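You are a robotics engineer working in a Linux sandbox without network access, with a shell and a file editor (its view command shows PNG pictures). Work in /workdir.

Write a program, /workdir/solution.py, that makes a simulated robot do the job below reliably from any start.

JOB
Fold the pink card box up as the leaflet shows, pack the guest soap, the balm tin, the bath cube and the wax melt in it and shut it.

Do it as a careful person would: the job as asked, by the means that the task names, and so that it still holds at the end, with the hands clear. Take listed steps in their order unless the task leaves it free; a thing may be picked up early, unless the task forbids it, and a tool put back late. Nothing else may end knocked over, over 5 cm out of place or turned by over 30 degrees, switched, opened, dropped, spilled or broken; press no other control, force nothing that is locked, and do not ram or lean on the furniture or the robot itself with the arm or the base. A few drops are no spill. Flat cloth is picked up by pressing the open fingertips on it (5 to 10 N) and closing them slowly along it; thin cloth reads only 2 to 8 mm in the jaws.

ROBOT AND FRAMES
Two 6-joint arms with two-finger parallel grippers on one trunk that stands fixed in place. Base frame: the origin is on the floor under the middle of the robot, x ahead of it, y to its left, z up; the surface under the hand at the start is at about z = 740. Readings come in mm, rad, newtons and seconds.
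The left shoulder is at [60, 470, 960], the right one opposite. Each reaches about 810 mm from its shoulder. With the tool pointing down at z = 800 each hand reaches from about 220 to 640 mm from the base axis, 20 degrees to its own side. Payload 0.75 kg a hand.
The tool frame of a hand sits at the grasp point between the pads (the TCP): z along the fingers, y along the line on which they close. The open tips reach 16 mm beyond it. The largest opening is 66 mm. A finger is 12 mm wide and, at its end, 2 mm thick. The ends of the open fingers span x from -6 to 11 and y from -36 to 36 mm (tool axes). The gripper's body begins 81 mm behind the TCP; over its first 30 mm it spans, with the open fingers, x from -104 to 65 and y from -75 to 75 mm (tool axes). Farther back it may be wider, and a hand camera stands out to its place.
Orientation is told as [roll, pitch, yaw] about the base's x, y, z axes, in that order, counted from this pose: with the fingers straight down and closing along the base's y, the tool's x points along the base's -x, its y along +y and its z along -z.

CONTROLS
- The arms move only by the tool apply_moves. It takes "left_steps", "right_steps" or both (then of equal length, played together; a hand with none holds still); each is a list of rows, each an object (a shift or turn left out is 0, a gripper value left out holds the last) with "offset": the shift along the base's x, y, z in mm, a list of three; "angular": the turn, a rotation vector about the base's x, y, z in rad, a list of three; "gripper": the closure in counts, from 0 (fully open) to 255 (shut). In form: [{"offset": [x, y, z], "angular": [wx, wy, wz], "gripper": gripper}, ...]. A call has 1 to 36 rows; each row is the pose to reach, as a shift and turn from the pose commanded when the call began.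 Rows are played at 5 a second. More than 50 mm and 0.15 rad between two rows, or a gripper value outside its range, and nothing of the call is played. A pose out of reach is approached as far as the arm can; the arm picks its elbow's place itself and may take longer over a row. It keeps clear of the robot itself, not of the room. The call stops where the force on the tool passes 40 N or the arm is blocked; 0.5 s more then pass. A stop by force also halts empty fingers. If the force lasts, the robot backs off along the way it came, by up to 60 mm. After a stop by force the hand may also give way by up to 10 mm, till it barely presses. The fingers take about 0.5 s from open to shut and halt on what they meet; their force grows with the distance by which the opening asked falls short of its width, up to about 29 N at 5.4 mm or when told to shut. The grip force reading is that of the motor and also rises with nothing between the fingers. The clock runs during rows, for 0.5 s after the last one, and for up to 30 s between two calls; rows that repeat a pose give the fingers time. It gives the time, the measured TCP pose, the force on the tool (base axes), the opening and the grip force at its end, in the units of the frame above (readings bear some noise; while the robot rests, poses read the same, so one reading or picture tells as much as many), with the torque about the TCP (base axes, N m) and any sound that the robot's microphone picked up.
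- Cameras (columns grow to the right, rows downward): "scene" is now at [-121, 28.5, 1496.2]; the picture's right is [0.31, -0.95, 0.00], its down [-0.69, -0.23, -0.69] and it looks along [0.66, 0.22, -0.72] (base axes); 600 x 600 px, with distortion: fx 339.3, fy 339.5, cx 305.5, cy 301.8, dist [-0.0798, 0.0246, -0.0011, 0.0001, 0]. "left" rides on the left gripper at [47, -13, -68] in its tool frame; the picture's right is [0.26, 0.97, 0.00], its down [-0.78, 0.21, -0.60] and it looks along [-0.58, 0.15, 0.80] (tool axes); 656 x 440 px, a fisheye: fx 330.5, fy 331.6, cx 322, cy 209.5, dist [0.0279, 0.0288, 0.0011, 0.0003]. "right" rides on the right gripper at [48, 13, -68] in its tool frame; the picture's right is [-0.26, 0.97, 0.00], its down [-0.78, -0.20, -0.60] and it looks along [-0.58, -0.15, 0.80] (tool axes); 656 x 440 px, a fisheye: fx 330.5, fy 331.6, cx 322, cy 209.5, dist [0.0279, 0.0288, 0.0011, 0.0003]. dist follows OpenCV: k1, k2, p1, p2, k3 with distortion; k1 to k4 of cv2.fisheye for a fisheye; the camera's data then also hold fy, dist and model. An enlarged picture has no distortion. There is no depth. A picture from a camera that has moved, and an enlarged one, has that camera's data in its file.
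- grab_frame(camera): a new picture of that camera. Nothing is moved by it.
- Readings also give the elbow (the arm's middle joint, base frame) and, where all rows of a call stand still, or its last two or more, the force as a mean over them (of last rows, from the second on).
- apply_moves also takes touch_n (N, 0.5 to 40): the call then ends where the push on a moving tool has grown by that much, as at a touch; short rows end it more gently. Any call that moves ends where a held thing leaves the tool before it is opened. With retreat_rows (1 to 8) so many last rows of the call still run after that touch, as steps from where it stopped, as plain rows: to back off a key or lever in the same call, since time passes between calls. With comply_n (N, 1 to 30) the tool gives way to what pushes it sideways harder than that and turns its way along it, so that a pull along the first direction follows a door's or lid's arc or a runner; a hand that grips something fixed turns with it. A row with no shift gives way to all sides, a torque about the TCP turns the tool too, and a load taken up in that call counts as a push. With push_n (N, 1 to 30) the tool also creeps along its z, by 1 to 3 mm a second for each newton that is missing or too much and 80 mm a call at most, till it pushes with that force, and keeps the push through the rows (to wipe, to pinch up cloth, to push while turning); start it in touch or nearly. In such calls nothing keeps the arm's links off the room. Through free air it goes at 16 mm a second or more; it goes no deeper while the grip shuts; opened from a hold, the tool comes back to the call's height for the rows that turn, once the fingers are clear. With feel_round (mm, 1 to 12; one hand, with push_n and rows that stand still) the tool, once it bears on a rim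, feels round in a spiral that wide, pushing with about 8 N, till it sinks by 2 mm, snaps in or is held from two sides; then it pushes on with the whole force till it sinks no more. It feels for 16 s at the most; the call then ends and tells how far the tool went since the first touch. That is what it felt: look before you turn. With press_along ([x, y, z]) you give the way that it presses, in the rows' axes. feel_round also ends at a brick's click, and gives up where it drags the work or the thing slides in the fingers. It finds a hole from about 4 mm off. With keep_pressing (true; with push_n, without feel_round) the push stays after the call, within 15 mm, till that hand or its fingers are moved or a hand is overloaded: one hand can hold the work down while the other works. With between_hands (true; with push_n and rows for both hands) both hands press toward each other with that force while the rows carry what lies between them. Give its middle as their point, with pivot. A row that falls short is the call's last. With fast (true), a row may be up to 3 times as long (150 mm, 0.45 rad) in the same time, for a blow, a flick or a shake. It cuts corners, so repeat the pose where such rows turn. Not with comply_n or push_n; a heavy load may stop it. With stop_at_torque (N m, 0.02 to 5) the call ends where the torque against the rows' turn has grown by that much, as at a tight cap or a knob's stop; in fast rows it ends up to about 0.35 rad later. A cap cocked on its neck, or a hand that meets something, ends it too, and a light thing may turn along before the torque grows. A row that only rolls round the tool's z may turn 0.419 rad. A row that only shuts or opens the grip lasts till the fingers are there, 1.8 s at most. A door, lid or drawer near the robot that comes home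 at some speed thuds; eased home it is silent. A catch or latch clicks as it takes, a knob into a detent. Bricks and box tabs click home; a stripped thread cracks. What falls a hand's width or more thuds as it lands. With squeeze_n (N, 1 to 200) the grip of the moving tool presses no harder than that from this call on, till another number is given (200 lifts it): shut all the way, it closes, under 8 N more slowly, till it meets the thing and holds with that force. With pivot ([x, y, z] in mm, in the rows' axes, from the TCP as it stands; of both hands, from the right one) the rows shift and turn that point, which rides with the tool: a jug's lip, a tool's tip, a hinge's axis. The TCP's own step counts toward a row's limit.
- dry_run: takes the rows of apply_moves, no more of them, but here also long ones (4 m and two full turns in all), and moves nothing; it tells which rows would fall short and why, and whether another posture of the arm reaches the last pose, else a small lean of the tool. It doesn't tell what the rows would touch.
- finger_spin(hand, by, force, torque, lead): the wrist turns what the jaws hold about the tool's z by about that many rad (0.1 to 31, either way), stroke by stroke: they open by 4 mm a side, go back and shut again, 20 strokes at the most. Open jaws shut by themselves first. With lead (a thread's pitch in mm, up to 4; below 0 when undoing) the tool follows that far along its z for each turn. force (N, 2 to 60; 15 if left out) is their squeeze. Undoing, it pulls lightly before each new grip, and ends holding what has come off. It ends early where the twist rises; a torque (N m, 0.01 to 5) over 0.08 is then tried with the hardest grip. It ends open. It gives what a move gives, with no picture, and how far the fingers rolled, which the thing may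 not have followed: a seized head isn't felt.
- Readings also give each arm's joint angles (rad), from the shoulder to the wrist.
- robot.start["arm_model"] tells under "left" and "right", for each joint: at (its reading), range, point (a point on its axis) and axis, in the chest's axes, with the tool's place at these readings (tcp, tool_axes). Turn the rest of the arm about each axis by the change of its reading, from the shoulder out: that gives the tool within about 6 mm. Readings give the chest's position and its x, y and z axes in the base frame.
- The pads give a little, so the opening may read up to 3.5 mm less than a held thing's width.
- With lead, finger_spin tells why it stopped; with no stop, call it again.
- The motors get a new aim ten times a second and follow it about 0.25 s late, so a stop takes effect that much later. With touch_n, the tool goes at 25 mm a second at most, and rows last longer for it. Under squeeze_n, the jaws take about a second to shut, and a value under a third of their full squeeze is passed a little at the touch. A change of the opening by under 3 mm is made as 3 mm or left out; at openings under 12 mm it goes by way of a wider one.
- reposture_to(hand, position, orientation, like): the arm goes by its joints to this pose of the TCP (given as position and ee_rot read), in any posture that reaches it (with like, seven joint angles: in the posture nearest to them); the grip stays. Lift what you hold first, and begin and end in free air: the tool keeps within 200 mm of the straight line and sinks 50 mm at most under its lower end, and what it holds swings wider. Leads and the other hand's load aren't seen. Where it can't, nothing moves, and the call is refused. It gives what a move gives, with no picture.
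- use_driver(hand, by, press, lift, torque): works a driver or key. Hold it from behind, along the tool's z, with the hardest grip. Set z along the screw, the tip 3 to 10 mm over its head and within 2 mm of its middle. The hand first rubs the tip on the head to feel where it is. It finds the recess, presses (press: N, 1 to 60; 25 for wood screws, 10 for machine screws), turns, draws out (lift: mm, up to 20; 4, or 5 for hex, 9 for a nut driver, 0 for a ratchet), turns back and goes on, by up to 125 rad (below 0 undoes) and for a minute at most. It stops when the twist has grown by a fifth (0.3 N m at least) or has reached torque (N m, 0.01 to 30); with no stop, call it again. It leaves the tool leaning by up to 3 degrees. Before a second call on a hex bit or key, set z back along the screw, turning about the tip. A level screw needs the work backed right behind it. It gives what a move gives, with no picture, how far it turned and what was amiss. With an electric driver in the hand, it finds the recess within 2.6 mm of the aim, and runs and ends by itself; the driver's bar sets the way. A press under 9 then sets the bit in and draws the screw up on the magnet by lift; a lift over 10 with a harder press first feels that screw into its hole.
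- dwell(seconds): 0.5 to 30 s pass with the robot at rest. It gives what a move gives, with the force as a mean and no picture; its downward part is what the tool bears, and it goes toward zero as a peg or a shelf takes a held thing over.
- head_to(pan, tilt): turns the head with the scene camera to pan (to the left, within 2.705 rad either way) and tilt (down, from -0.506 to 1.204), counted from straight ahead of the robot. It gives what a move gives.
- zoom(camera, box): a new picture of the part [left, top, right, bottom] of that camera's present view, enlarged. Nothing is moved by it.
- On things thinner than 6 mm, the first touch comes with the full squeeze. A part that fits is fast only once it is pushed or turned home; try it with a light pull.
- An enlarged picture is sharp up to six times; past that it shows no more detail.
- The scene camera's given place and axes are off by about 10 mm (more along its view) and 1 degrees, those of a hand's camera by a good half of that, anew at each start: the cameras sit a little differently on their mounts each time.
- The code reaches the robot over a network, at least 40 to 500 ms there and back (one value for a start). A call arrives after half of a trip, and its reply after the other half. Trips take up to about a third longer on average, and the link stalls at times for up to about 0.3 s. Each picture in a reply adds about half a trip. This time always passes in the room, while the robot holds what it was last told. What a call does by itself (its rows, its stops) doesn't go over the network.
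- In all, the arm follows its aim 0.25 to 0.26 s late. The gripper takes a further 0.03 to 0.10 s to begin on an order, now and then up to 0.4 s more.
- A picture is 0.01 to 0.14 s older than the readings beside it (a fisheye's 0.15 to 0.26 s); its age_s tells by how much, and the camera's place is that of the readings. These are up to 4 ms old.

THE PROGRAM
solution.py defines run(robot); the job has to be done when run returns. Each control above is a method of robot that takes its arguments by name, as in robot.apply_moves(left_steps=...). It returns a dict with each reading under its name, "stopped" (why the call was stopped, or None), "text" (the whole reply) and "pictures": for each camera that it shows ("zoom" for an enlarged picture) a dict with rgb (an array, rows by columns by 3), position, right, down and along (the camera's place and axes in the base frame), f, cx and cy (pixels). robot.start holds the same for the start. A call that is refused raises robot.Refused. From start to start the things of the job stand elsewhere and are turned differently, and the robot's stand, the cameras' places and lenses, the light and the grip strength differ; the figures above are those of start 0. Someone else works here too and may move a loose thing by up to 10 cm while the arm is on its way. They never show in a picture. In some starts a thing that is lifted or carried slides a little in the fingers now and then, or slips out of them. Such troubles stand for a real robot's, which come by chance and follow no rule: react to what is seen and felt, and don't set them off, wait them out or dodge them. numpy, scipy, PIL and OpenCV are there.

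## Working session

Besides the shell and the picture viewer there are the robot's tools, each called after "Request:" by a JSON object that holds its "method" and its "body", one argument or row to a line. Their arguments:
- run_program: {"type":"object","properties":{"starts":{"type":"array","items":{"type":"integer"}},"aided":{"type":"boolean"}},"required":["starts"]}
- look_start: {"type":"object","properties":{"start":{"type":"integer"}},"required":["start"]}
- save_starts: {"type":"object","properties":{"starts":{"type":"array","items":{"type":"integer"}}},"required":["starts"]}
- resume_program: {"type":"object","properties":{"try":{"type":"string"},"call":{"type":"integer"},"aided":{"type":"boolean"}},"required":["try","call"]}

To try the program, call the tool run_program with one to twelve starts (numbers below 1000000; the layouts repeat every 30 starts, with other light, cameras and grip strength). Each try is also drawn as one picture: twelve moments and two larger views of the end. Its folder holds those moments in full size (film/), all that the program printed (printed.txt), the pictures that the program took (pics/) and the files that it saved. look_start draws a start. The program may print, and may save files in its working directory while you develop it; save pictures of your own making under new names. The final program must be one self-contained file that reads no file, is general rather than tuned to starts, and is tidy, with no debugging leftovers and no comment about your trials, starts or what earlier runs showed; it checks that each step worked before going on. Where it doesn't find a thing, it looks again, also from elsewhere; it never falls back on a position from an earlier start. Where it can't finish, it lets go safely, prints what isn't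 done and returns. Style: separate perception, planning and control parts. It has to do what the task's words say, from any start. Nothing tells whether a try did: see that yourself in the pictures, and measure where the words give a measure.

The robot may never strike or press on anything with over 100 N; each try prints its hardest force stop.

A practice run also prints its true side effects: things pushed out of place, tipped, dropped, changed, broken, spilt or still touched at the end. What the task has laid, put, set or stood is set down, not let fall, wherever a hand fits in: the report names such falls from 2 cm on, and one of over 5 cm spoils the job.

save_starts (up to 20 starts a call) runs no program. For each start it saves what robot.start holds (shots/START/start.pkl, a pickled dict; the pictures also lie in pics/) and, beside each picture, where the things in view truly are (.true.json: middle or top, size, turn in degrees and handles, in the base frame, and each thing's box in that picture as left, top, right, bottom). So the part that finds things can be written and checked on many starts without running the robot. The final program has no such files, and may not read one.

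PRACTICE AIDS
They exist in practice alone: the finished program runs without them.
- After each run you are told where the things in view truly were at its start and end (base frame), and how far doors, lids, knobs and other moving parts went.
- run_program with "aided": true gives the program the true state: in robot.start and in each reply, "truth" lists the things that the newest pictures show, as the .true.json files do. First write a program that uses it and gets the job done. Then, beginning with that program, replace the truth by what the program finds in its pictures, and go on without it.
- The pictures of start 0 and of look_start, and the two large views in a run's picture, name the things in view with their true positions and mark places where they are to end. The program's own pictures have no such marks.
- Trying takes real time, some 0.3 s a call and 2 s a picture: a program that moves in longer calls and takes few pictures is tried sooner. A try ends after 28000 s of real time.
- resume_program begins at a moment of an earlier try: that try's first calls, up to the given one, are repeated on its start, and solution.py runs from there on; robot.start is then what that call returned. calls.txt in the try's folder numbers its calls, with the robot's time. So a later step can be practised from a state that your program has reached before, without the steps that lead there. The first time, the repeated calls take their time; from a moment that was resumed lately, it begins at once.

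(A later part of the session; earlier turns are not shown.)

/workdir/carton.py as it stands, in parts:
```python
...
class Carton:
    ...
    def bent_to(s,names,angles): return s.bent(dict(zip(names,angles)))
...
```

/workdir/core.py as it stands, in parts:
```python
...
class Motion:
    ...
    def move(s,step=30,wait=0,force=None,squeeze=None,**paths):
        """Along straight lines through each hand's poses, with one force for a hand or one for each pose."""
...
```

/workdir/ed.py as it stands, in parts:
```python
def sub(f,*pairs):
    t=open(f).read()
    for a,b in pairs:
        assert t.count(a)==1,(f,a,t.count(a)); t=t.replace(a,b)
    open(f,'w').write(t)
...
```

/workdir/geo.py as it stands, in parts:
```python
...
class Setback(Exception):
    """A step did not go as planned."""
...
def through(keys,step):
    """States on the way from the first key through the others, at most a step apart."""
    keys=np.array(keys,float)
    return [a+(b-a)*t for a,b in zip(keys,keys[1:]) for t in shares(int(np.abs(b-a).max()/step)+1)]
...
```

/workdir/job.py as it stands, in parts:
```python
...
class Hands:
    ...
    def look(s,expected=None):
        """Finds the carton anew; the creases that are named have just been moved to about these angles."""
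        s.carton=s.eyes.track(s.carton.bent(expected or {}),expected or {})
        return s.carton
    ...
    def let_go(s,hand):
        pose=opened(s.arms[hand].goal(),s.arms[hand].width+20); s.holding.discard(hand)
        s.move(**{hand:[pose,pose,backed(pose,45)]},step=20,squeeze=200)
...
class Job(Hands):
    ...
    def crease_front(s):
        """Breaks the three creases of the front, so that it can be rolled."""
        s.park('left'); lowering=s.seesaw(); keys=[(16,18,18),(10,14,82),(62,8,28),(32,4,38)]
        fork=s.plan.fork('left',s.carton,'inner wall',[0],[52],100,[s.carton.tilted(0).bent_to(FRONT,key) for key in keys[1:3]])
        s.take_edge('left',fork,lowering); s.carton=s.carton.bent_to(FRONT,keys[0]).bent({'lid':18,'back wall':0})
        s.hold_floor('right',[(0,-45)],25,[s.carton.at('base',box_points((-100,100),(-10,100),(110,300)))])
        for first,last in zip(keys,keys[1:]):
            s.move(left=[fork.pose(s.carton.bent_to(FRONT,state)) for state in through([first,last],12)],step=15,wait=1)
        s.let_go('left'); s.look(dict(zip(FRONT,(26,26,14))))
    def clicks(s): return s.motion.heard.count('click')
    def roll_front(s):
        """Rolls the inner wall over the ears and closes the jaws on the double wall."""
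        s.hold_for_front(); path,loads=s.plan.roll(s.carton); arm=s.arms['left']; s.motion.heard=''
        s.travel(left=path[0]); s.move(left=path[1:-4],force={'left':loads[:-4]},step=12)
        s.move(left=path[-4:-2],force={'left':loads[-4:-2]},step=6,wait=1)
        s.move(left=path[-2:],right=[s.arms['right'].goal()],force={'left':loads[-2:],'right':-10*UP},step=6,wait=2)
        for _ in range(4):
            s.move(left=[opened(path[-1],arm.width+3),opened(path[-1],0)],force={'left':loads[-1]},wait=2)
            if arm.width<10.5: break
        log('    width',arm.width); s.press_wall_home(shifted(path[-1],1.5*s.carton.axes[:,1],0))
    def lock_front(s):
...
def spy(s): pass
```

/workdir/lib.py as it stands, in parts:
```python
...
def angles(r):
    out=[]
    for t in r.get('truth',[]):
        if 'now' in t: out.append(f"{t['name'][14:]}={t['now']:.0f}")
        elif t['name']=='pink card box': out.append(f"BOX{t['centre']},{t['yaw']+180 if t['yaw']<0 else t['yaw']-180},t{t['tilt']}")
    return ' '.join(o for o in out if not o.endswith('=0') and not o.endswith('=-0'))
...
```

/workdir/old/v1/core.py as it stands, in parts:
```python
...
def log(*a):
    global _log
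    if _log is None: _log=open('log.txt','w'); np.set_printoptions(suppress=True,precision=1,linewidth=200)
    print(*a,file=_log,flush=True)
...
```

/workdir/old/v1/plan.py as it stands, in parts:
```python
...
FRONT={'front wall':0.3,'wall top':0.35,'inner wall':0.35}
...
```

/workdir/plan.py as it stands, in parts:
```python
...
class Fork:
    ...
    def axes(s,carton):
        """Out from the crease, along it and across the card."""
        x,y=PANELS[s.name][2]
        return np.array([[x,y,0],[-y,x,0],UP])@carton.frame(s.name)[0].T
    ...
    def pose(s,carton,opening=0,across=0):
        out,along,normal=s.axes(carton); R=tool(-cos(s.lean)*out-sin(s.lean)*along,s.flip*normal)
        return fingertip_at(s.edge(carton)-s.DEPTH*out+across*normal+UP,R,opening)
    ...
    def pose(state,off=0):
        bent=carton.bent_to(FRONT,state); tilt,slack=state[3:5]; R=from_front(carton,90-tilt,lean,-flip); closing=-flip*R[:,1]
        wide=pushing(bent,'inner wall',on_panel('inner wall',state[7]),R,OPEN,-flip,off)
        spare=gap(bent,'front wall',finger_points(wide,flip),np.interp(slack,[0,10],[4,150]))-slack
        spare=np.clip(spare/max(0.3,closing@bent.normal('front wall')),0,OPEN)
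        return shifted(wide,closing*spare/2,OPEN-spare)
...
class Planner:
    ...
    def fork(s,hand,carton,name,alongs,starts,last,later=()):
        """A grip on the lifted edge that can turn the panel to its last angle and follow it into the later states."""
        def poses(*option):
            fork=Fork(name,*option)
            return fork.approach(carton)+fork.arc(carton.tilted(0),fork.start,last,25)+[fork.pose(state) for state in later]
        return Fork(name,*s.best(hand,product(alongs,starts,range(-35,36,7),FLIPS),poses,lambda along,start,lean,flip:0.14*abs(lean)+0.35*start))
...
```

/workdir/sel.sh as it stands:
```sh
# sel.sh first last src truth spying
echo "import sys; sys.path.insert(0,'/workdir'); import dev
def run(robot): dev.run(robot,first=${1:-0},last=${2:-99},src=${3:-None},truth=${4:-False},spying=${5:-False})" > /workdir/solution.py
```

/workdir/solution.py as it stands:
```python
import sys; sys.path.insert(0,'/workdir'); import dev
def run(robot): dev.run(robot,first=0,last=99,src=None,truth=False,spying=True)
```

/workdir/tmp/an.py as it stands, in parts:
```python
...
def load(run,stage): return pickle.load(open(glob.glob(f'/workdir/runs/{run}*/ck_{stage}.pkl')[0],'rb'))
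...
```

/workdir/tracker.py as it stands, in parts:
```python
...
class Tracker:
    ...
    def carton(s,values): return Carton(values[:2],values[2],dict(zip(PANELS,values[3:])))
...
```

```bash
cd /workdir; cat tracker.py dev.py l.sh ed.py lk.py
```

```text
'## Perception: the carton as it is being folded'
def panel_rims():
    """Points on the rims of all panels in the flat blank, the ways outward and along at each, and its panel's number."""
    parts=[]
    for number,(*_,outline) in enumerate(PANELS.values()):
        points,along=along_lines(outline+outline[:1],5); sense=np.sign(cv2.contourArea(np.float32(outline),True))
        parts.append((points,sense*np.cross(along,UP),along,np.full(len(points),number)))
    return [np.concatenate(part) for part in zip(*parts)]
RIM,RIM_OUTWARD,RIM_ALONG,RIM_PANEL=panel_rims()
def panel_map():
    """The number of the panel at each half millimetre of the flat blank, or -1."""
    numbers=np.full((1400,1400),-1,np.int16)
    for number,(*_,outline) in enumerate(PANELS.values()): cv2.fillPoly(numbers,[np.int32(np.round(2*np.array(outline)[:,::-1]+700))],number)
    return numbers
PANEL_MAP=panel_map()
def panel_at(places): return PANEL_MAP[tuple(np.moveaxis(np.clip(2*places[...,:2]+700.5,0,1399).astype(int),-1,0))]
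RIM_IS_CUT=panel_at(RIM+1.2*RIM_OUTWARD)<0
def stacked_frames(carton): return [np.array(part) for part in zip(*map(carton.frame,PANELS))]
def placed(carton,points,numbers):
    turns,shifts=stacked_frames(carton)
    return np.einsum('nij,nj->ni',turns[numbers],points)+shifts[numbers]
class Rims:
    """The parts of the panels' rims that a view must show: against the room, or as cut edges against other card."""
    def __init__(s,view,carton):
        turns,shifts=stacked_frames(carton); eyes=np.einsum('pi,pij->pj',view.position-shifts,turns)
        rays=placed(carton,RIM+3*RIM_OUTWARD,RIM_PANEL)-view.position; lengths=np.linalg.norm(rays,axis=1); rays=rays/lengths[:,None]@turns
        reaches=-eyes[:,2:]/rays[...,2]; hits=eyes[:,None]+reaches[...,None]*rays; rays=rays[RIM_PANEL,np.arange(len(RIM))]
        behind=np.where(panel_at(hits)==np.arange(len(PANELS))[:,None],reaches,np.inf).min(0)-lengths; outer=np.isinf(behind)
        over_slot=(abs(abs(hits[0,:,0])-53.5)<25)&(abs(hits[0,:,1]-75)<8)
        shown=outer|(RIM_IS_CUT&(behind>8)&((rays*RIM_OUTWARD).sum(1)<-0.5)&~over_slot)
        '# A cut edge is pink up to the face that is in sight, and a crease is round.'
        to_face=np.outer(outer*np.sign(eyes[RIM_PANEL,2]),UP); aside=np.cross(rays,RIM_ALONG); aside*=np.sign((aside*RIM_OUTWARD).sum(1))[:,None]
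        s.points=(RIM+HALF_CARD*np.where(RIM_IS_CUT[:,None],to_face,aside))[shown]; s.panels,s.outer=RIM_PANEL[shown],outer[shown]
        ways=[np.einsum('nij,nj->ni',turns[s.panels],way[shown]) for way in (RIM_OUTWARD,RIM_ALONG)]
        s.pixels,s.normals=rim_in_view(view,None,placed(carton,s.points,s.panels),*ways)
class Tracker:
    """Fits the carton's place and creases to a view, starting from what is expected of them."""
    def __init__(s,view,expected,loose):
        s.view,s.loose=view,loose; s.prior=s.values(expected)
        s.spread=np.array([20,20,6]+[15 if name in loose else 0.05 if name=='base' else 2.5 for name in PANELS])
        s.on_table=np.array([False]*3+[parent=='base' for parent,*_ in PANELS.values()])
    def values(s,carton): return np.array([*carton.place,carton.yaw,*carton.angles_of(PANELS)])
    def carton(s,values): return Carton(values[:2],values[2],dict(zip(PANELS,values[3:])))
    def score(s,values):
        """Counts the pink that the carton covers and the rims that are seen, against how unexpected its angles are."""
        carton=s.carton(values); rims=Rims(s.view,carton); mask=np.zeros(s.view.card.shape,np.uint8)
        for face in carton.faces(s.view.position): cv2.fillPoly(mask,[np.int32(16*s.view.project(face))],1,shift=4)
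        profiles=sample(s.view.colour,rims.pixels+np.multiply.outer([-4,-1.5,0,1.5,4],rims.normals))
        drop=np.where(rims.outer,profiles[0]-profiles[4],profiles[[0,4]].min(0)-profiles[1:4].min(0))
        seen=(np.clip(drop/16,0,1)-0.4)@sample(s.view.clear,rims.pixels)
        return cv2.sumElems(s.view.card*mask)[0]/80+seen-np.log1p(((values-s.prior)/s.spread)[3:]**2).sum()*1.5
    def refine(s,values,reaches):
        """Draws the rims to where the pink ends; notes how many points of each panel are in the open, and how many fit."""
        for reach in reaches:
            rims=Rims(s.view,s.carton(values)); found,drop,clear=find_rim(s.view,rims.pixels,rims.normals,reach,~rims.outer)
            def misses(values): return ((s.view.project(placed(s.carton(values),rims.points,rims.panels))-found)*rims.normals).sum(1)
            miss=misses(values); slopes=np.array([(misses(values+step)-miss)/0.01 for step in 0.01*np.eye(len(values))]).T
            scale=max(1,reach/4); step=np.zeros(len(values))
            for _ in range(8):
                weights=clear*np.clip(drop/4-0.5,0,1)/(1+((miss+slopes@step)/scale)**2)/(2*scale)**2
                pull=1/(s.spread**2+0.3*(values+step-s.prior)**2); table=50*(s.on_table&(values+step<0))
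                information=slopes.T*weights@slopes+np.diag(pull+table)
                step=np.linalg.solve(information,pull*(s.prior-values)-table*values-slopes.T*weights@miss)
            values=values+step
        fitting=clear&(drop>2.5)&(np.abs(miss+slopes@step)<2); s.doubt=dict(zip(PANELS,np.sqrt(np.diag(np.linalg.inv(information)))[3:]))
        s.astray=np.bincount(rims.panels,clear-2.*fitting,len(PANELS)); s.share=(fitting&rims.outer).sum()/max(60,(clear&rims.outer).sum())
        return values
    def rescan(s,values):
        """Tries other angles for the creases that have been moved and for the panels that are not where they should be."""
        moved=np.array([0,0,0]+[name in s.loose for name in PANELS])
        if moved.sum()>1: values=max([values]+[np.where(moved,share*s.prior,values) for share in np.linspace(0,1,21)],key=s.score)
        for number,name in enumerate(PANELS):
            if name in s.loose or (name!='base' and s.astray[number]>4):
                step=np.eye(len(values))[3+number]; first,last=(0,30) if name=='base' else (-2,100) if name in BACK[:2] else (-60,120)
                values=max([values]+[values+(angle-values@step)*step for angle in sweep(first,last,(last-first)/45)],key=s.score)
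        return values
    def fit(s,start):
        values=s.refine(s.values(start),(10,6,4))
        for _ in range(2):
            scanned=s.rescan(values); settled=np.abs(scanned-values).max()<2; values=s.refine(scanned,(4,3) if settled else (8,5,4,3))
            if settled: break
        return s.carton(values)
# dev only: call counting, checkpoints, truth
import pickle,os,glob,time,traceback
import job,vision
from job import *
NAMES={'right side':'near side','left side':'far side','right front ear':'near front ear','left front ear':'far front ear','right back ear':'near back ear','left back ear':'far back ear','right lid wing':'near wing','left lid wing':'far wing','lid flap':'flap'}
SHORT={'base':'tilt','front wall':'F','wall top':'T','inner wall':'I','back wall':'B','lid':'L','flap':'P',**{k:''.join(w[0] for w in k.split()) for k in PANELS if k[:3] in('far','nea')}}
PIVOT={'near wing':(-92.1,-209.3),'far wing':(92.1,-209.3)}
class Counted:
    def __init__(s,robot,n=0): s.robot=robot; s.n=n; s.start=robot.start; s.Refused=robot.Refused; s.truth=None; s.time=0
    def __getattr__(s,k):
        f=getattr(s.robot,k)
        def g(**kw):
            s.n+=1; r=f(**kw); s.time=r.get('time_s',s.time)
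            if k in('zoom','grab_frame'): s.truth=r.get('truth')
            for l in r['text'].split('\n'):
                if k=='apply_moves' and not l.startswith(('left_','right_','time_s','chest','head pan','stops so far')) and 'joints allow' not in l and l: log('  text:',l[:200])
            return r
        return g
def from_truth(truth,old):
    """-> carton, names seen"""
    ang=dict(old.angles); P=[];Q=[]
    T={NAMES.get(t['name'][14:],t['name'][14:]):t for t in truth if t['name'].startswith('pink card box')}
    for k,t in T.items():
        if 'now' in t: ang[k]=t['now']
    c=Carton((0,0),0,{**ang,'base':0})
    for k,t in T.items():
        if k=='': P.append(c.centre); Q.append(t['centre'])
        elif 'pivot' in t and (PANELS[k][0]=='base' or PANELS[k][0] in T): P.append(c.at(PANELS[k][0],[*PIVOT.get(k,PANELS[k][1]),0])); Q.append(t['pivot'])
    if len(P)<4: return old.bent(ang),set(T)
    P=np.array(P,float)-c.centre;Q=np.array(Q,float); U,_,V=np.linalg.svd((Q-Q.mean(0)).T@(P-P.mean(0))); R=U@np.diag([1,1,np.linalg.det(U@V)])@V
    t=Q.mean(0)-R@P.mean(0); yaw=np.degrees(np.arctan2(R[1,0],R[0,0])); tilt=np.degrees(np.arcsin(R[2,1])); tilt=tilt if tilt>3.5 else 0
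    c=Carton((0,0),yaw,{**ang,'base':tilt}); c=c.moved(t[:2]-c.centre[:2],yaw); c.lift=t[2]-c.centre[2]
    return c,set(T)
def show(c,old=None):
    return f"({c.place[0]:.0f},{c.place[1]:.0f},{c.yaw:.1f}) "+' '.join(f"{SHORT[k]}={v:.0f}" for k,v in c.angles.items() if abs(v-(old.angles[k] if old else 0))>2.4)
def differ(a,b,seen=()):
    d=a.place-b.place; dy=wrap(a.yaw-b.yaw)
    return (f"d({d[0]:.1f},{d[1]:.1f},{dy:.1f}) " if np.abs(d).max()>1.5 or abs(dy)>.7 else '')+' '.join(f"{SHORT[k]}{v-b.angles[k]:+.0f}" for k,v in a.angles.items() if (k in seen or k=='base') and abs(v-b.angles[k])>(3.5 if k in('lid','base') else 6))
class Sure:
    doubt=dict.fromkeys(PANELS,0); share=1
class DevEyes(Eyes):
    use_truth=False; gauge=None; last=None; true=None
    def close_view(s,*a):
        s.view=Eyes.close_view(s,*a); return s.view
    def settle(s,*a):
        c=Eyes.settle(s,*a); r=s.room
        log('  room edge',r.edge,'leaflet',r.leaflet,'tray',r.tray,r.tray_yaw,'right %.0f'%r.tray_right,show(c))
        if s.robot.truth: s.gauge=(from_truth(s.robot.truth,c)[0],c); s.true=c; log('  gauge',differ(*s.gauge))
        return c
    def truly(s,expected):
        a,b=s.gauge; t,seen=from_truth(s.robot.truth,s.true.bent({k:expected.angles[k] for k in expected.angles if s.last is None or expected.angles[k]!=s.last.angles[k]}))
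        s.true=t if len(seen)<3 else t.moved(b.place+spin(b.yaw-a.yaw)[:2,:2]@(t.place-a.place),t.yaw+b.yaw-a.yaw); return s.true,seen
    def track(s,expected,loose):
        if type(s.robot.robot).__name__=='Fake': s.tracker=Sure(); return expected
        t0=time.time()
        c=Eyes.track(s,expected,loose); note=('q%.2f'%s.tracker.share if s.tracker.share<.9 else '')+''.join(f' {SHORT[k]}~' for k in loose if s.tracker.doubt[k]>6 and len(loose)<9 and k not in FRONT)
        view=s.view; t=seen=None
        if s.robot.truth and s.gauge: t,seen=s.truly(expected)
        with open('looks.pkl','ab') as f: pickle.dump(dict(n=s.robot.n,picture={k:v for k,v in view.picture.items() if k!='rgb'},camera=view.camera,expected=expected,loose=list(loose),true=t,seen=seen,got=c,hands={h:(*a.true_pose(a.q),a.width) for h,a in s.arms.items()}),f)
        log('   ',s.robot.n,show(c,s.last),('ERR '+differ(c,t,seen) if t and differ(c,t,seen) else ''),note); s.last=c
        return c
def spy(s):
    if s.eyes.gauge: s.robot_.zoom(camera='scene',box=[150,150,450,450]); log('      spy',' '.join(f"{t['name'][14:]}={t['now']:.0f}" for t in s.robot_.truth if t['name'][14:] in('back wall','lid','lid flap')))
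job.Eyes=DevEyes
def link(j,robot): j.robot_=j.motion.robot=j.eyes.robot=robot
def run(robot,first=0,last=99,src=None,truth=False,spying=False):
    robot=Counted(robot); DevEyes.use_truth=truth
    if spying: job.spy=spy
    if src: j=pickle.load(open(glob.glob(f'/workdir/runs/{src}*/ck_{first}.pkl')[0],'rb')); robot.n=j.n
    else: j=Job(robot)
    for i,step in enumerate([*j.steps(),None] if 0 else each(j)):
        if i<first: continue
        j.n=robot.n; link(j,None); j.eyes.view=j.eyes.tracker=None; pickle.dump(j,open(f'ck_{i}.pkl','wb')); link(j,robot)
        log('==',i,'call',robot.n,'t',robot.time)
        if i==last or step is None: break
        try: step()
        except Unfinished as e: log('!! UNFINISHED',e); j.get_clear(); break
        except Exception: log(traceback.format_exc()); raise
def each(j):
    yield from j.steps()
    yield None
# l.sh RUNGLOB [from step] [to step]
for d in $(ls -d /workdir/runs/$1*); do echo "#### $(basename $d)"
awk -v a=${2:-0} -v b=${3:-99} '/^== /{s=$2} s>=a && s<=b' $d/log.txt | grep -v "^  plan.*margin [1-3][0-9]$" | sed 's/^ *//; s/ call / c/; s/\.\([0-9]\)[0-9]\{3,\}/.\1/g; s/  */ /g; s/\[ /[/g; s/ \]/]/g' | tr '\n' '~' | sed 's/~\([^=]\)/ ; \1/g' | tr '~' '\n'; done
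def sub(f,*pairs):
    t=open(f).read()
    for a,b in pairs:
        assert t.count(a)==1,(f,a,t.count(a)); t=t.replace(a,b)
    open(f,'w').write(t)
def cut(f,a,b,new):
    t=open(f).read(); i=t.index(a); j=t.index(b,i+1) if b else len(t); open(f,'w').write(t[:i]+new+t[j:])
# dataset of looks
import sys,pickle,glob,os; sys.path.insert(0,'/workdir')
from dev import *
from PIL import Image
def looks(run):
    out=[]
    for d in sorted(glob.glob(f'/workdir/runs/{run}*')):
        if not os.path.exists(d+'/looks.pkl'): continue
        f=open(d+'/looks.pkl','rb'); files=sorted(glob.glob(d+'/pics/*zoom.png'),key=lambda p:int(os.path.basename(p).split('_')[0])); calls=[int(l.split()[0]) for l in open(d+'/calls.txt') if ' zoom' in l]; pics=dict(zip(calls[::-1],files[::-1]))
        while True:
            try: L=pickle.load(f)
            except EOFError: break
            L['dir']=os.path.basename(d); L['file']=pics.get(L['n']); out.append(L)
    return out
def view_of(L):
    P={**L['picture'],'rgb':np.array(Image.open(L['file']).convert('RGB'))}; k=1100/P['f']
    if k<.9:
        n=int(600*k); k=n/600; P.update(rgb=cv2.resize(P['rgb'],(n,n),interpolation=cv2.INTER_AREA),f=P['f']*k,cx=(P['cx']+.5)*k-.5,cy=(P['cy']+.5)*k-.5)
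        if 'fy' in P: P['fy']*=k
    return View(P,L['camera'])
def draw(im,view,c,col):
    k=im.shape[0]/view.rgb.shape[0]
    for name,(*_,o) in PANELS.items():
        cv2.polylines(im,[np.int32(((view.project(c.at(name,np.pad(o,((0,0),(0,1)))))+.5)*k-.5)*16)],True,col,1,cv2.LINE_AA,4)
def sheet(items,cols,S,path='/workdir/tmp/a.png'):
    W=np.zeros((((len(items)+cols-1)//cols)*S,cols*S,3),np.uint8)
    for i,(L,cs) in enumerate(items):
        v=view_of(L); im=cv2.resize(v.picture['rgb'],(S,S),interpolation=cv2.INTER_AREA)
        for c,col in cs: draw(im,v,c,col)
        cv2.putText(im,f"{L['dir'][:3]}/{L['dir'][9:]} {L['n']}",(3,14),0,.5,(255,255,0),1); W[i//cols*S:(i//cols+1)*S,i%cols*S:(i%cols+1)*S]=im
    Image.fromarray(W).save(path)
if __name__=='__main__':
    Ls=looks(sys.argv[1]); ns=[int(a) for a in sys.argv[4:]]
    sheet([(L,[]) for L in Ls if not ns or L['n'] in ns],int(sys.argv[2]),int(sys.argv[3]))
```

```bash
cd /workdir; ls runs | tail -8; bash l.sh 065 7 10 | cut -c1-1800; bash l.sh 063 8 10 | cut -c1-1000; bash l.sh 064 8 10 | cut -c1-1000
```

```text
062_start0
062_start14
063_start0
063_start14
064_start12
064_start2
065_start12
065_start2
#### 065_start12
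== 7 c140 t 339.2 ; grip left 1.9 lag 2.0 ; 146 (369,-56,29.6) ffe=78 ERR d(1.6,-0.0,-0.2) ffe ; 
148 (369,-56,29.6) ffe=75 ERR d(1.6,0.1,-0.2) 
== 8 c148 t 359.9 ; 152 (367,-57,29.7) tilt=10 L=11  ; grip left 3.9 lag 0.6 ; 160 (369,-55,29.3) tilt=0 F=17 T=18 I=18 L=17 ERR d(2.4,0.3,-0.7)  ; 165 (367,-55,29.6) F=22 T=25 fs=84 ns=82 ERR T+18 I-14 
== 9 c165 t 393.6 ; width 3.1 ; width 3.8  ; text: stopped in row 4 (left hand): the force on the tool passed its limit at 40 N (the readings are from after the stop); the commanded pose is now the measured one ; !! SETBACK stopped in row 4 (left hand): the force on the tool passed its limit at 40 N (the readings are from after the stop); the commanded pose is now the measured one ; 183 (379,-58,26.2) F=48 T=31 fs=90 ffe=86 ns=89 nfe=86 ERR d(1.6,-0.0,-0.2)  ; 186 (379,-58,26.3) ERR d(1.6,0.1,-0.2)  ; plan left (-10, 1) margin 2 ; width 3.1 ; width 3.6  ; text: stopped in row 3 (left hand): the force on the tool passed its limit at 40 N (the readings are from after the stop); the commanded pose is now the measured one ; !! SETBACK stopped in row 3 (left hand): the force on the tool passed its limit at 40 N (the readings are from after the stop); the commanded pose is now the measured one ; 204 (390,-75,25.0) I=21  ; 207 (390,-75,25.1) ERR d(1.6,-0.2,-0.3)  ; plan left (-10, 1) margin -3 ; width 3.1 ; text: stopped in row 3 (left hand): the force on the tool passed its limit at 40 N (the readings are from after the stop); the commanded pose is now the measured one ; !! SETBACK stopped in row 3 (left hand): the force on the tool passed its limit at 40 N (the readings are from after the stop); the commanded pose is now the measured one ; !! route left (0, 100) -5 ; 220 (405,-81,19.5) I=16  ; !! UNFINISHED folding the front wall and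 wall top and inner wall
#### 065_start2
== 7 c129 t 362.2 ; grip left 2.0 lag 2.4 ; 135 (403,-36,31.6) ffe=78 ffe ; 
137 (403,-36,31.7) ffe=75 
== 8 c137 t 388.0 ; 141 (402,-37,31.6) tilt=10 L=10  ; grip left 3.9 lag 1.3 ; 149 (404,-35,31.8) tilt=0 F=16 T=18 I=18 L=19  ; 154 (403,-34,31.9) F=25 T=26 I=14 fs=84 ns=82 ERR T-6 
== 9 c154 t 429.4 ; width 9.4 ; width 10.1  ; width 10.1  ; width 10.5  ; 171 (404,-31,31.7) F=82 T=84 I=104 fs=90 ffe=90 ns=89 nfe=90 ERR F-8 T+7  ; grip left 8.2 lag 1.1 ; text: heard: click, click ; width 9.0 heard: click, click ; 177 (402,-29,31.8) F=90 ERR I+7 
== 10 c177 t 477.2 ; grip left 8.6 lag 2.5 ; 184 (408,0,-21.8) T=80 I=100 
#### 063_start0
#### 063_start14
== 8 c131 t 342.7 ; 137 (376,-44,28.0) tilt=8 B=-2 L=10  ; grip left 3.6 lag 2.4 ; 145 (378,-43,28.9) tilt=0 F=16 T=14 I=15 B=0 L=18  ; 150 (378,-43,28.8) F=21 T=32 I=9 fs=82 ns=82 
== 9 c150 t 385.8 ; width 9.6 ; width 10.4  ; text: heard: click, click ; width 10.0 heard: click, click ; 163 (379,-42,29.0) F=90 T=79 I=100 fs=90 ffe=90 ns=90 nfe=90 
== 10 c163 t 411.2 ; grip left 8.4 lag 1.8 ; 170 (413,-1,-21.7) 
#### 064_start12
#### 064_start2
```

```bash
cd /workdir; python3 - <<'E'
import json,glob
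t=json.load(open(glob.glob('shots/0/pics/*scene*.true.json')[0]))
for x in (t if isinstance(t,list) else t.get('things',t)):
    if 'pink' in x['name']: print({k:v for k,v in x.items() if k not in('box',)})
E
```

```text
{'name': 'pink card box', 'centre': [493.0, -20.0, 741.0], 'size': [193.0, 163.0, 3.0], 'yaw': -171.0, 'tilt': 0, 'foot_top_z': [740.0, 743.0]}
{'name': 'pink card box inside', 'top': [493.0, -22.0, 743.0], 'size': [166.0, 126.0], 'yaw': -171.0}
{'name': 'pink card box right side', 'centre': [372.0, -40.0, 741.0], 'moves': 'turns', 'axis': [-0.16, 0.99, 0.0], 'pivot': [398.0, -36.0, 741.0], 'now': 0.0, 'shut_open': [90.0, 0.0]}
{'name': 'pink card box right front ear', 'centre': [355.0, 67.0, 741.0], 'handles': [[356.0, 90.0, 741.0]], 'moves': 'turns', 'axis': [0.99, 0.16, 0.0], 'pivot': [359.0, 37.0, 741.0], 'now': -0.0, 'shut_open': [90.0, 0.0]}
{'name': 'pink card box right back ear', 'centre': [390.0, -145.0, 741.0], 'handles': [[397.0, -166.0, 741.0]], 'moves': 'turns', 'axis': [-0.99, -0.16, 0.0], 'pivot': [384.0, -117.0, 741.0], 'now': 0.0, 'shut_open': [90.0, 0.0]}
{'name': 'pink card box front wall', 'centre': [476.0, 86.0, 741.0], 'moves': 'turns', 'axis': [0.99, 0.16, 0.0], 'pivot': [480.0, 60.0, 741.0], 'now': -0.0, 'shut_open': [90.0, 0.0]}
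{'name': 'pink card box back wall', 'centre': [510.0, -126.0, 741.0], 'moves': 'turns', 'axis': [-0.99, -0.16, 0.0], 'pivot': [506.0, -101.0, 741.0], 'now': -0.0, 'shut_open': [90.0, 0.0]}
{'name': 'pink card box wall top', 'centre': [471.0, 114.0, 741.0], 'moves': 'turns', 'axis': [0.99, 0.16, 0.0], 'pivot': [472.0, 111.0, 741.0], 'now': -0.0, 'shut_open': [90.0, 0.0]}
{'name': 'pink card box inner wall', 'centre': [467.0, 142.0, 741.0], 'handles': [[464.0, 159.0, 741.0]], 'moves': 'turns', 'axis': [0.99, 0.16, 0.0], 'pivot': [471.0, 118.0, 741.0], 'now': -0.0, 'shut_open': [90.0, 0.0]}
{'name': 'pink card box right lid wing', 'centre': [417.0, -248.0, 741.0], 'handles': [[404.0, -262.0, 741.0]], 'moves': 'turns', 'axis': [-0.16, 0.99, 0.0], 'pivot': [436.0, -241.0, 741.0], 'now': 0.0, 'shut_open': [90.0, 0.0]}
{'name': 'pink card box lid', 'centre': [527.0, -227.0, 741.0], 'moves': 'turns', 'axis': [-0.99, -0.16, 0.0], 'pivot': [514.0, -151.0, 741.0], 'now': 0.0, 'shut_open': [90.0, 0.0]}
```

```bash
cd /workdir; sed -n '1,6p;60,75p' runs/065_start2/calls.txt | cut -c1-200; wc -l runs/065_start2/calls.txt; grep "^==" runs/065_start2/log.txt | tr '\n' ';'; ls runs/065_start2 | head -40; stat -c '%n %y' runs/065_start2/ck_* | sort -k3 | awk '{print $1,$3}' | sed 's/.*ck_//; s/\..* / /; s/\.[0-9]*$//' | tr '\n' ';'
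```

```text
1 4.6 s apply_moves
2 6.2 s head_to
3 6.7 s grab_frame
4 7.8 s zoom
5 16.7 s apply_moves
6 19.0 s apply_moves
60 180.2 s apply_moves
61 183.2 s apply_moves
62 184.4 s apply_moves
63 184.9 s zoom
64 186.9 s apply_moves
65 194.4 s apply_moves
66 199.2 s apply_moves
67 200.4 s apply_moves
68 203.4 s apply_moves
69 203.8 s zoom
70 208.8 s apply_moves
71 211.1 s apply_moves
72 213.8 s apply_moves
73 218.6 s apply_moves
74 222.3 s apply_moves
75 225.4 s apply_moves
329 runs/065_start2/calls.txt
== 0 call 0 t 0;== 1 call 34 t 103.8;== 2 call 45 t 143.8;== 3 call 63 t 184.4;== 4 call 90 t 267.8;== 5 call 108 t 305.8;== 6 call 123 t 341.5;== 7 call 129 t 362.2;== 8 call 137 t 388.0;== 9 call 154 t 429.4;== 10 call 177 t 477.2;== 11 call 184 t 493.2;== 12 call 192 t 524.7;== 13 call 198 t 547.7;== 14 call 200 t 554.8;== 15 call 210 t 576.9;== 16 call 216 t 593.8;== 17 call 226 t 625.3;== 18 call 231 t 644.0;== 19 call 245 t 688.1;== 20 call 301 t 840.5;== 21 call 329 t 894.8;calls.txt
ck_0.pkl
ck_1.pkl
ck_10.pkl
ck_11.pkl
ck_12.pkl
ck_13.pkl
ck_14.pkl
ck_15.pkl
ck_16.pkl
ck_17.pkl
ck_18.pkl
ck_19.pkl
ck_2.pkl
ck_20.pkl
ck_21.pkl
ck_3.pkl
ck_4.pkl
ck_5.pkl
ck_6.pkl
ck_7.pkl
ck_8.pkl
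ck_9.pkl
film
film.png
log.txt
looks.pkl
pics
printed.txt
solution.py
0 19:01:18;1 19:04:16;2 19:05:30;3 19:07:01;4 19:10:20;5 19:11:49;6 19:13:08;7 19:14:07;8 19:15:15;9 19:16:57;10 19:18:56;11 19:19:27;12 19:20:56;13 19:22:05;14 19:22:14;15 19:23:01;16 19:23:39;17 19:24:46;18 19:25:34;19 19:27:30;20 19:32:04;21 19:34:53;
```

```bash
cd /workdir
python3 - <<'E'
from ed import *
sub('job.py',("keys=[(16,18,18),(10,14,82),(62,8,28),(32,4,38)]","keys=[(16,18,18),(16,80,14),(62,30,6),(32,38,4)]"),
("""        for first,last in zip(keys,keys[1:]):
            s.move(left=[fork.pose(s.carton.bent_to(FRONT,state)) for state in through([first,last],12)],step=15,wait=1)
        s.let_go('left'); s.look(dict(zip(FRONT,(26,26,14))))""",
"""        path=[fork.pose(s.carton.bent_to(FRONT,state)) for state in through(keys,12)]; push=-12*s.carton.axes@[0,cos(20),sin(20)]
        s.move(left=[fork.pose(s.carton)],force={'left':push},wait=1)
        s.move(left=path[:6],force={'left':push},step=15,wait=1); spy(s); s.move(left=path[6:],step=15,wait=1)
        s.let_go('left'); s.look(dict(zip(FRONT,(26,32,10))))"""),
("""        log('    width',arm.width); s.press_wall_home""","""        log('    width',arm.width); spy(s)
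        if arm.width<6.5: raise Setback('the inner wall did not roll in')
        s.press_wall_home"""))
sub('dev.py',("""for t in s.robot_.truth if t['name'][14:] in('back wall','lid','lid flap')))""","""for t in s.robot_.truth if t['name'][14:] in(('back wall','lid','lid flap') if s.carton.angles['near back ear']>30 else FRONT)))"""))
E
bash sel.sh 8 10 "'065_start12'" False True; cat solution.py
```

```text
import sys; sys.path.insert(0,'/workdir'); import dev
def run(robot): dev.run(robot,first=8,last=10,src='065_start12',truth=False,spying=True)
```

Request:
{"method": "resume_program", "body": {
  "try": "065_start12",
  "call": 148,
  "aided": true
}}

```text
start 12: the program ran to its end; ended at 421 s after 37 calls; force stops 0; side effects: treat box is still touched; picture: runs/066_start12/film.png
truly, at the start (base frame, mm): pink card box middle [406.0, -98.0, 741.0], turned 161.0 degrees; guest soap middle [349.0, 233.0, 757.0], turned -88.0 degrees; pink card box inside top [405.0, -100.0, 743.0], turned 161.0 degrees; balm tin middle [416.0, 209.0, 755.0], turned -92.0 degrees; bath cube middle [483.0, 236.0, 758.0], turned -99.0 degrees; wax melt middle [550.0, 214.0, 755.0], turned -86.0 degrees; pink card box right side middle [291.0, -57.0, 741.0], turned to 0.0 degrees (shut 90.0, open 0.0); pink card box right front ear middle [327.0, 44.0, 741.0], turned to -0.0 degrees (shut 90.0, open 0.0); pink card box front wall middle [442.0, 3.0, 741.0], turned to -0.0 degrees (shut 90.0, open 0.0); pink card box right back ear middle [256.0, -158.0, 741.0], turned to 0.0 degrees (shut 90.0, open 0.0); pink card box back wall middle [370.0, -199.0, 741.0], turned to -0.0 degrees (shut 90.0, open 0.0); pink card box wall top middle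 [451.0, 31.0, 741.0], turned to -0.0 degrees (shut 90.0, open 0.0); treat tray middle [448.0, 214.0, 745.0], turned -92.0 degrees; pink card box inner wall middle [461.0, 57.0, 741.0], turned to -0.0 degrees (shut 90.0, open 0.0); pink card box left side middle [521.0, -138.0, 741.0], turned to 0.0 degrees (shut 90.0, open 0.0); pink card box left front ear middle [557.0, -37.0, 741.0], turned to -0.0 degrees (shut 90.0, open 0.0)
truly, at the end (base frame, mm): pink card box middle [368.0, -49.0, 741.0], turned -151.0 degrees; guest soap middle [349.0, 236.0, 757.0], turned -88.0 degrees; pink card box inside top [369.0, -51.0, 743.0], turned -151.0 degrees; balm tin middle [416.0, 211.0, 755.0], turned -92.0 degrees; bath cube middle [484.0, 238.0, 758.0], turned -99.0 degrees; wax melt middle [551.0, 216.0, 755.0], turned -87.0 degrees; pink card box wall top middle [329.0, 19.0, 793.0], turned to 78.7 degrees (shut 90.0, open 0.0); pink card box back wall middle [420.0, -143.0, 743.0], turned to 2.4 degrees (shut 90.0, open 0.0); pink card box inner wall middle [331.0, 16.0, 769.0], turned to 100.3 degrees (shut 90.0, open 0.0); pink card box front wall middle [328.0, 22.0, 767.0], turned to 89.6 degrees (shut 90.0, open 0.0); pink card box left front ear middle [388.0, 52.0, 767.0], turned to 89.6 degrees (shut 90.0, open 0.0); pink card box right front ear middle [271.0, -14.0, 767.0], turned to 89.6 degrees (shut 90.0, open 0.0); pink card box right side middle [284.0, -96.0, 767.0], turned to 90.0 degrees (shut 90.0, open 0.0); pink card box right back ear middle [317.0, -193.0, 767.0], turned to -39.4 degrees (shut 90.0, open 0.0); pink card box left side middle [452.0, -2.0, 767.0], turned to 89.9 degrees (shut 90.0, open 0.0); pink card box left back ear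 middle [516.0, -81.0, 767.0], turned to -37.3 degrees (shut 90.0, open 0.0)
truly, parts that move: pink card box right side turns from 90 (shut) to 0 (open) degrees: 0 at the start, 0 to 160.8 on the way, 90 at the end; pink card box right front ear turns from 90 (shut) to 0 (open) degrees: -0 at the start, -77.6 to 133.3 on the way, 89.6 at the end; pink card box front wall turns from 90 (shut) to 0 (open) degrees: -0 at the start, -0 to 90.5 on the way, 89.6 at the end; pink card box right back ear turns from 90 (shut) to 0 (open) degrees: 0 at the start, -77.6 to 3.6 on the way, -39.4 at the end; pink card box back wall turns from 90 (shut) to 0 (open) degrees: -0 at the start, -0 to 19.1 on the way, 2.4 at the end; pink card box wall top turns from 90 (shut) to 0 (open) degrees: -0 at the start, -0.1 to 97.4 on the way, 78.7 at the end; pink card box inner wall turns from 90 (shut) to 0 (open) degrees: -0 at the start, -0 to 112.6 on the way, 100.3 at the end; pink card box left side turns from 90 (shut) to 0 (open) degrees: 0 at the start, 0 to 160.8 on the way, 89.9 at the end
```

```bash
cd /workdir; sed -i "s/tr '\\\\n' '~' | sed 's\/~\\\\(\[^=\]\\\\)\/ ; \\\\1\/g' | tr '~' '\\\\n'/tr '\\\\n' '@' | sed 's\/@\\\\([^=]\\\\)\/ ; \\\\1\/g' | tr '@' '\\\\n'/" l.sh; cat l.sh | tail -1; bash l.sh 066
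```

```text
awk -v a=${2:-0} -v b=${3:-99} '/^== /{s=$2} s>=a && s<=b' $d/log.txt | grep -v "^  plan.*margin [1-3][0-9]$" | sed 's/^ *//; s/ call / c/; s/\.\([0-9]\)[0-9]\{3,\}/.\1/g; s/  */ /g; s/\[ /[/g; s/ \]/]/g' | tr '\n' '@' | sed 's/@\([^=]\)/ ; \1/g' | tr '@' '\n'; done
#### 066_start12
== 8 c148 t 0 ; 152 (367,-57,29.8) tilt=9 L=10  ; grip left 1.9 lag 1.3 ; 160 (367,-53,29.4) tilt=0 F=16 T=18 I=18 L=18 ERR d(2.4,0.2,-0.5)  ; spy inner wall=16 wall top=68 front wall=27 ; 166 (367,-53,29.5) F=23 T=32 I=10 fs=85 ns=83 
== 9 c166 t 388.8 ; width 9.3 ; spy front wall=90 inner wall=113 wall top=67 ; width 10.3  ; width 10.0  ; width 10.9  ; text: heard: click, click ; 185 (368,-51,29.2) F=75 T=80 I=100 fs=90 ffe=90 ns=89 nfe=90 ERR F-14 
== 10 c185 t 420.5
```

```bash
cd /workdir; bash l.sh 065_start12 0 6 | cut -c1-1500; sed -n '100,118p' runs/065_start12/calls.txt | tr '\n' ';'
```

```text
#### 065_start12
== 0 c0 t 0 ; calibration [0.7 0.9 1.3 1.1 0.7 0.6 0.6 1.8 0.8 1. 2.5 0.9] ; room edge 255.0 leaflet 615.0 tray [449. 212.8 748.] 178.0 right 143 (405,-100,-19.4)  ; gauge d(1.1,2.2,-0.0) 
== 1 c34 t 94.7 ; 39 (372,-66,18.3)  ; 45 (364,-68,29.2) 
== 2 c45 t 130.8 ; 48 (364,-69,29.3)  ; 55 (364,-69,29.3) L=7  ; 62 (364,-70,29.2) L=21 
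== 3 c62 t 162.0 ; 68 (363,-66,28.9) tilt=10 L=11  ; grip left 3.4 lag 2.4 ; 75 (363,-64,28.7) tilt=-0 L=18 fs=55  ; 77 (365,-62,27.8) tilt=22 L=23 fw=3 nw=-2 ERR d(2.8,-0.4,-0.1)  ; grip right 3.3 lag 3.3 ; 85 (364,-59,29.2) tilt=-0 L=18 fw=-1 ns=56 nw=1 ns~ ; 87 (364,-59,29.3) ns=53 ns~
== 4 c87 t 222.3 ; 91 (364,-59,29.3)  ; plan left (10, 150) margin -0 ; text: left hand out of reach, approached as far as the arm can: row 2 (row 2: the arm would meet the robot's body; short by 20.0 mm and 0.0 rad) ; !! SETBACK a pose was out of reach ; 100 (366,-57,29.6)  ; 103 (366,-57,29.6)  ; plan left (10, 150) margin 2 ; 111 (367,-57,29.7) ns=82 nfe=-37 nbe=-34 nfe~ ; 118 (368,-57,29.8) ns=90 nfe=-41 nbe=-40 
== 5 c118 t 290.3 ; 127 (368,-57,29.9) fs=81 ffe=-20 fbe=-21 ERR d(1.6,-0.0,-0.2)  ; 134 (368,-57,29.9) fs=90 ffe=-37 fbe=-39 ERR d(1.8,-0.2,-0.2) 
== 6 c134 t 321.0 ; grip left 1.9 lag 2.1 ; 140 (368,-56,29.8) nfe=74 ERR d(1.6,-0.2,-0.2) 
100 254.4 s zoom;101 261.5 s apply_moves;102 262.9 s apply_moves;103 263.0 s zoom;104 271.1 s apply_moves;105 271.9 s apply_moves;106 272.9 s apply_moves;107 276.1 s apply_moves;108 276.9 s apply_moves;109 277.7 s apply_moves;110 280.4 s apply_moves;111 280.5 s zoom;112 283.5 s apply_moves;113 284.3 s apply_moves;114 286.5 s apply_moves;115 287.3 s apply_moves;116 288.1 s apply_moves;117 290.3 s apply_moves;118 290.4 s zoom;
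```

```bash
cd /workdir; bash l.sh 065_start2 0 6 | cut -c1-1200;  bash l.sh 065_start2 10 21 | cut -c1-1800; cat fake.py | head -60; cat fall.sh
```

```text
#### 065_start2
== 0 c0 t 0 ; calibration [0.5 1. 1.1 0.7 0.8 1.6 0.9 1.4 1.4 0.8 0.6 1.] ; room edge 305.0 leaflet 690.0 tray [542.8 282. 748.] 176.0 right 207 (438,-57,-10.5)  ; gauge d(-0.3,-1.5,-0.1) 
== 1 c34 t 103.8 ; 39 (392,-39,22.8)  ; 45 (400,-42,32.2) 
== 2 c45 t 143.8 ; 49 (400,-42,32.2)  ; 56 (400,-42,32.1)  ; 63 (400,-43,32.0) L=24 
== 3 c63 t 184.4 ; 69 (398,-38,31.6) tilt=11 L=11  ; grip left 3.1 lag 4.2 ; 76 (402,-36,30.6) tilt=-0 L=20 fs=49 fw=3  ; 78 (408,-34,29.8) tilt=22 L=23 nw=-4 ERR d(3.2,0.2,-0.2)  ; grip right 4.3 lag 2.2 ; 88 (402,-37,30.8) tilt=-0 L=21 fw=-0 ns=56 nw=-1  ; 90 (401,-38,30.9) ns=51 
== 4 c90 t 267.8 ; 94 (402,-37,31.0)  ; 101 (403,-36,30.9) ns=84 nfe=-34 nbe=-34  ; 108 (403,-36,30.9) ns=92 nfe=-41 nbe=-41 
== 5 c108 t 305.8 ; 116 (402,-37,31.9) fs=79 fbe=-21 ERR fbe-20 fbe~ ; 123 (402,-37,32.0) fs=90 ffe=-36 fbe=-38 
== 6 c123 t 341.5 ; grip left 2.0 lag 0.9 ; 129 (403,-36,31.7) ns=89 nfe=73 
#### 065_start2
== 10 c177 t 477.2 ; grip left 8.6 lag 2.5 ; 184 (408,0,-21.8) T=80 I=100 
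== 11 c184 t 493.2 ; grip right 2.0 lag 2.8 ; 190 (408,-1,-21.4) nbe=84 nbe~ ; 192 (409,-1,-21.4) nbe=82 
== 12 c192 t 524.7 ; grip right 2.0 lag 0.8 ; 198 (409,-1,-21.7) fbe=83 
== 13 c198 t 547.7
== 14 c200 t 554.8 ; 204 (409,-1,-21.7)  ; grip right 2.0 lag 0.9 ; 210 (408,-2,-22.3) B=26 L=23 P=2 
== 15 c210 t 576.9 ; grip right 2.0 lag 1.0 ; 216 (408,-2,-22.2) fw=57 
== 16 c216 t 593.8 ; plan right (25, -1) margin -3 ; grip right 2.0 lag 2.1 ; 224 (408,-2,-22.2) B=4 L=5 nw=88 ERR nw+6 nw~ ; 226 (408,-2,-22.2) nw~
== 17 c226 t 625.3 ; grip right 2.0 lag 2.8 ; 231 (408,-2,-22.3) fw=87 
== 18 c231 t 644.0 ; grip right 2.3 lag 3.6 ; 239 (406,-4,-22.7) B=23 L=13 P=42 nw=81  ; grip right 2.0 lag 3.7 ; 245 (406,-4,-22.8) L=23 P=107 ERR P+61 
== 19 c245 t 688.1 ; 248 (404,-1,-22.7) ERR P+62  ; treat guest soap [636.1 255.8 768.] 88.0 1.39 ; treat balm tin [568.6 282.8 765.] 0.0 1.47 ; treat bath cube [501.1 258.8 770.] 76.0 1.50 ; treat wax melt [435.1 284.3 764.] 92.0 1.44 ; plan left (0, 90, 20, -1) margin 1 ; treat guest soap [636.6 257.8 768.] 84.0 1.38 ; held guest soap 39.4 ; put 39.4 4.7 ; treat balm tin [572.1 284.8 765.] 0.0 1.64 ; held balm tin 40.6 ; put 40.6 4.0 ; treat bath cube [501.6 260.8 770.] 76.0 1.54 ; held bath cube 37.4 ; put 37.1 7.0 ; treat wax melt [474.6 263.8 764.] 84.0 0.86 ; !! SETBACK the wax melt is not where it was ; 286 (404,-1,-22.7) T=23 P=115 ffe=79 ERR P+69  ; 287 (404,-1,-22.7) ERR P+69  ; treat guest soap [346.6 -15.8 768.] 68.0 1.41 ; treat balm tin [423.1 -45.8 765.] 0.0 1.64 ; treat bath cube [447.1 5.2 770.] 72.0 1.42 ; treat wax melt [480.1 261.7 764.] 96.0 1.38 ; plan left (270, 90, 0, 1) margin 2 ; treat wax melt [482.1 263.7 764.] 92.0 1.48 ; held wax melt 49.1 ; put 49.1 2.3 ; 300 (404,-1,-22.7) ERR P+70  ; treat guest soap [346.6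 -15.9 768.] 68.0 1.42 ; treat balm tin [423.1 -45.9 765.] 0.0 1.63 ; treat bath cube [447.1 6.6 770.] 72.0 1.42 ; treat wax melt [373.6 39.6 764.] 152.0 1.35
== 20 c301 t 840.5 ; 306 (404,-1,-22.6) B=91 L=63 P=47 nbe=85 ERR T-60 ffe-11  ; spy lid flap=62 back wall=88 lid=70 ; spy lid flap=82 back wall=88 lid=70 ; spy lid flap=100 back wall=88 lid=70 ; spy lid flap=108 back wall=89 lid=76 ; spy lid flap=107 back wall=89 lid=82 ; spy back wall=87 lid flap=92 lid=85 ; spy back wall=87 lid flap=91 lid=87 ; spy back wall=88 lid flap=85 lid=95 ; 329 (405,3,-22.1) B=87 L=92 P=88 ERR T-60 
== 21 c329 t 894.8
# offline dry run with a perfectly tracking arm (checks reach and typos):  fake.py LAYOUT...
import sys,pickle,os; sys.path.insert(0,'/workdir')
import dev,job,geo
from dev import *
from core import *
from scipy.spatial.transform import Rotation as Rot
class Fake:
    fake=1
    class Refused(Exception): pass
    def __init__(s,n):
        s.start=pickle.load(open(f'/workdir/shots/{n}/start.pkl','rb')); s.r=dict(s.start,text='',stopped=None,time_s=0)
        s.a={h:Arm(h,s.start) for h in HANDS}; s.cmd={h:s.a[h].sent for h in HANDS}; s.soft=0
    def apply_moves(s,**k):
        s.soft=k.get('squeeze_n',s.soft)
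        for h in HANDS:
            if h+'_steps' not in k: continue
            p0,R0=s.cmd[h]; a=s.a[h]; row=k[h+'_steps'][-1]; p,R=p0+row['offset'],turn(row['angular'])@R0; a.q=a.chain.inverse(p,R)
            assert all(0<=r['gripper']<=255 for r in k[h+'_steps'])
            s.cmd[h]=(p,R); a.q=a.q+SAG*a.chain.weight(a.q); q=np.zeros(7); q[JOINTS]=a.q; p,R=a.chain.forward(a.q)[:2]
            s.r[h+'_joint angles']=q; s.r[h+'_position']=p; s.r[h+'_ee_rot']=Rot.from_matrix(R@DOWNWARD.T).as_euler('xyz'); s.r[h+'_width']=max(38 if s.soft==16 else 2,66*(1-row['gripper']/255)); n=len(k[h+'_steps'])
        s.r['time_s']=round(s.r['time_s']+.2*n+.8,1)
        return dict(s.r,text='heard: click, click' if s.soft==9 else '')
    def dwell(s,**k): return dict(s.r)
def layout(n):
    import json
    st=pickle.load(open(f'/workdir/shots/{n}/start.pkl','rb')); L=pickle.load(open('/workdir/tmp/layouts2.pkl','rb')); return L[n]
def dry(n,last=99):
    blank,room,treats=layout(n)
    def survey(s): s.park(*HANDS); s.carton=blank; s.eyes.room=room; s.plan.obstacles=room.obstacles; s.eyes.treats=dict(treats); [s.plan.tour(h,blank) for h in HANDS]
    Job.survey=survey; DevEyes.find_treats=lambda s,c:0; DevEyes.check_treat=lambda s,n:0
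    geo._log=None; dev.run(Fake(n),last=last)
if __name__=='__main__':
    for n in map(int,sys.argv[1:]):
        os.makedirs(f'/workdir/tmp/f{n}',exist_ok=True); os.chdir(f'/workdir/tmp/f{n}'); t=time.time()
        try: dry(n)
        except Exception: traceback.print_exc()
        step=0; out=[]
        for l in open('log.txt'):
            w=l.split()
            if w[0]=='==': step=w[1]; T=w[-1]
            elif w[0]=='plan' and int(w[-1])<8: out.append(f'{step}{w[1][0]}:{w[-1]}')
            elif w[0]=='!!': out.append(f"{step}:{' '.join(w[1:])}".replace('SETBACK the ','').replace(' hand has',''))
        print(n,'T',T,'cpu %.0f'%(time.time()-t),' | '.join(dict.fromkeys(out)),flush=True)
export OMP_NUM_THREADS=1 OPENBLAS_NUM_THREADS=1; cd /workdir
python3 fake.py $(seq 0 2 28) > tmp/fa.txt 2>&1 &
python3 fake.py $(seq 1 2 29) > tmp/fb.txt 2>&1; wait; cat tmp/fa.txt tmp/fb.txt | sort -n | cut -c1-200 | sed 's/ cpu [0-9]*//'
```

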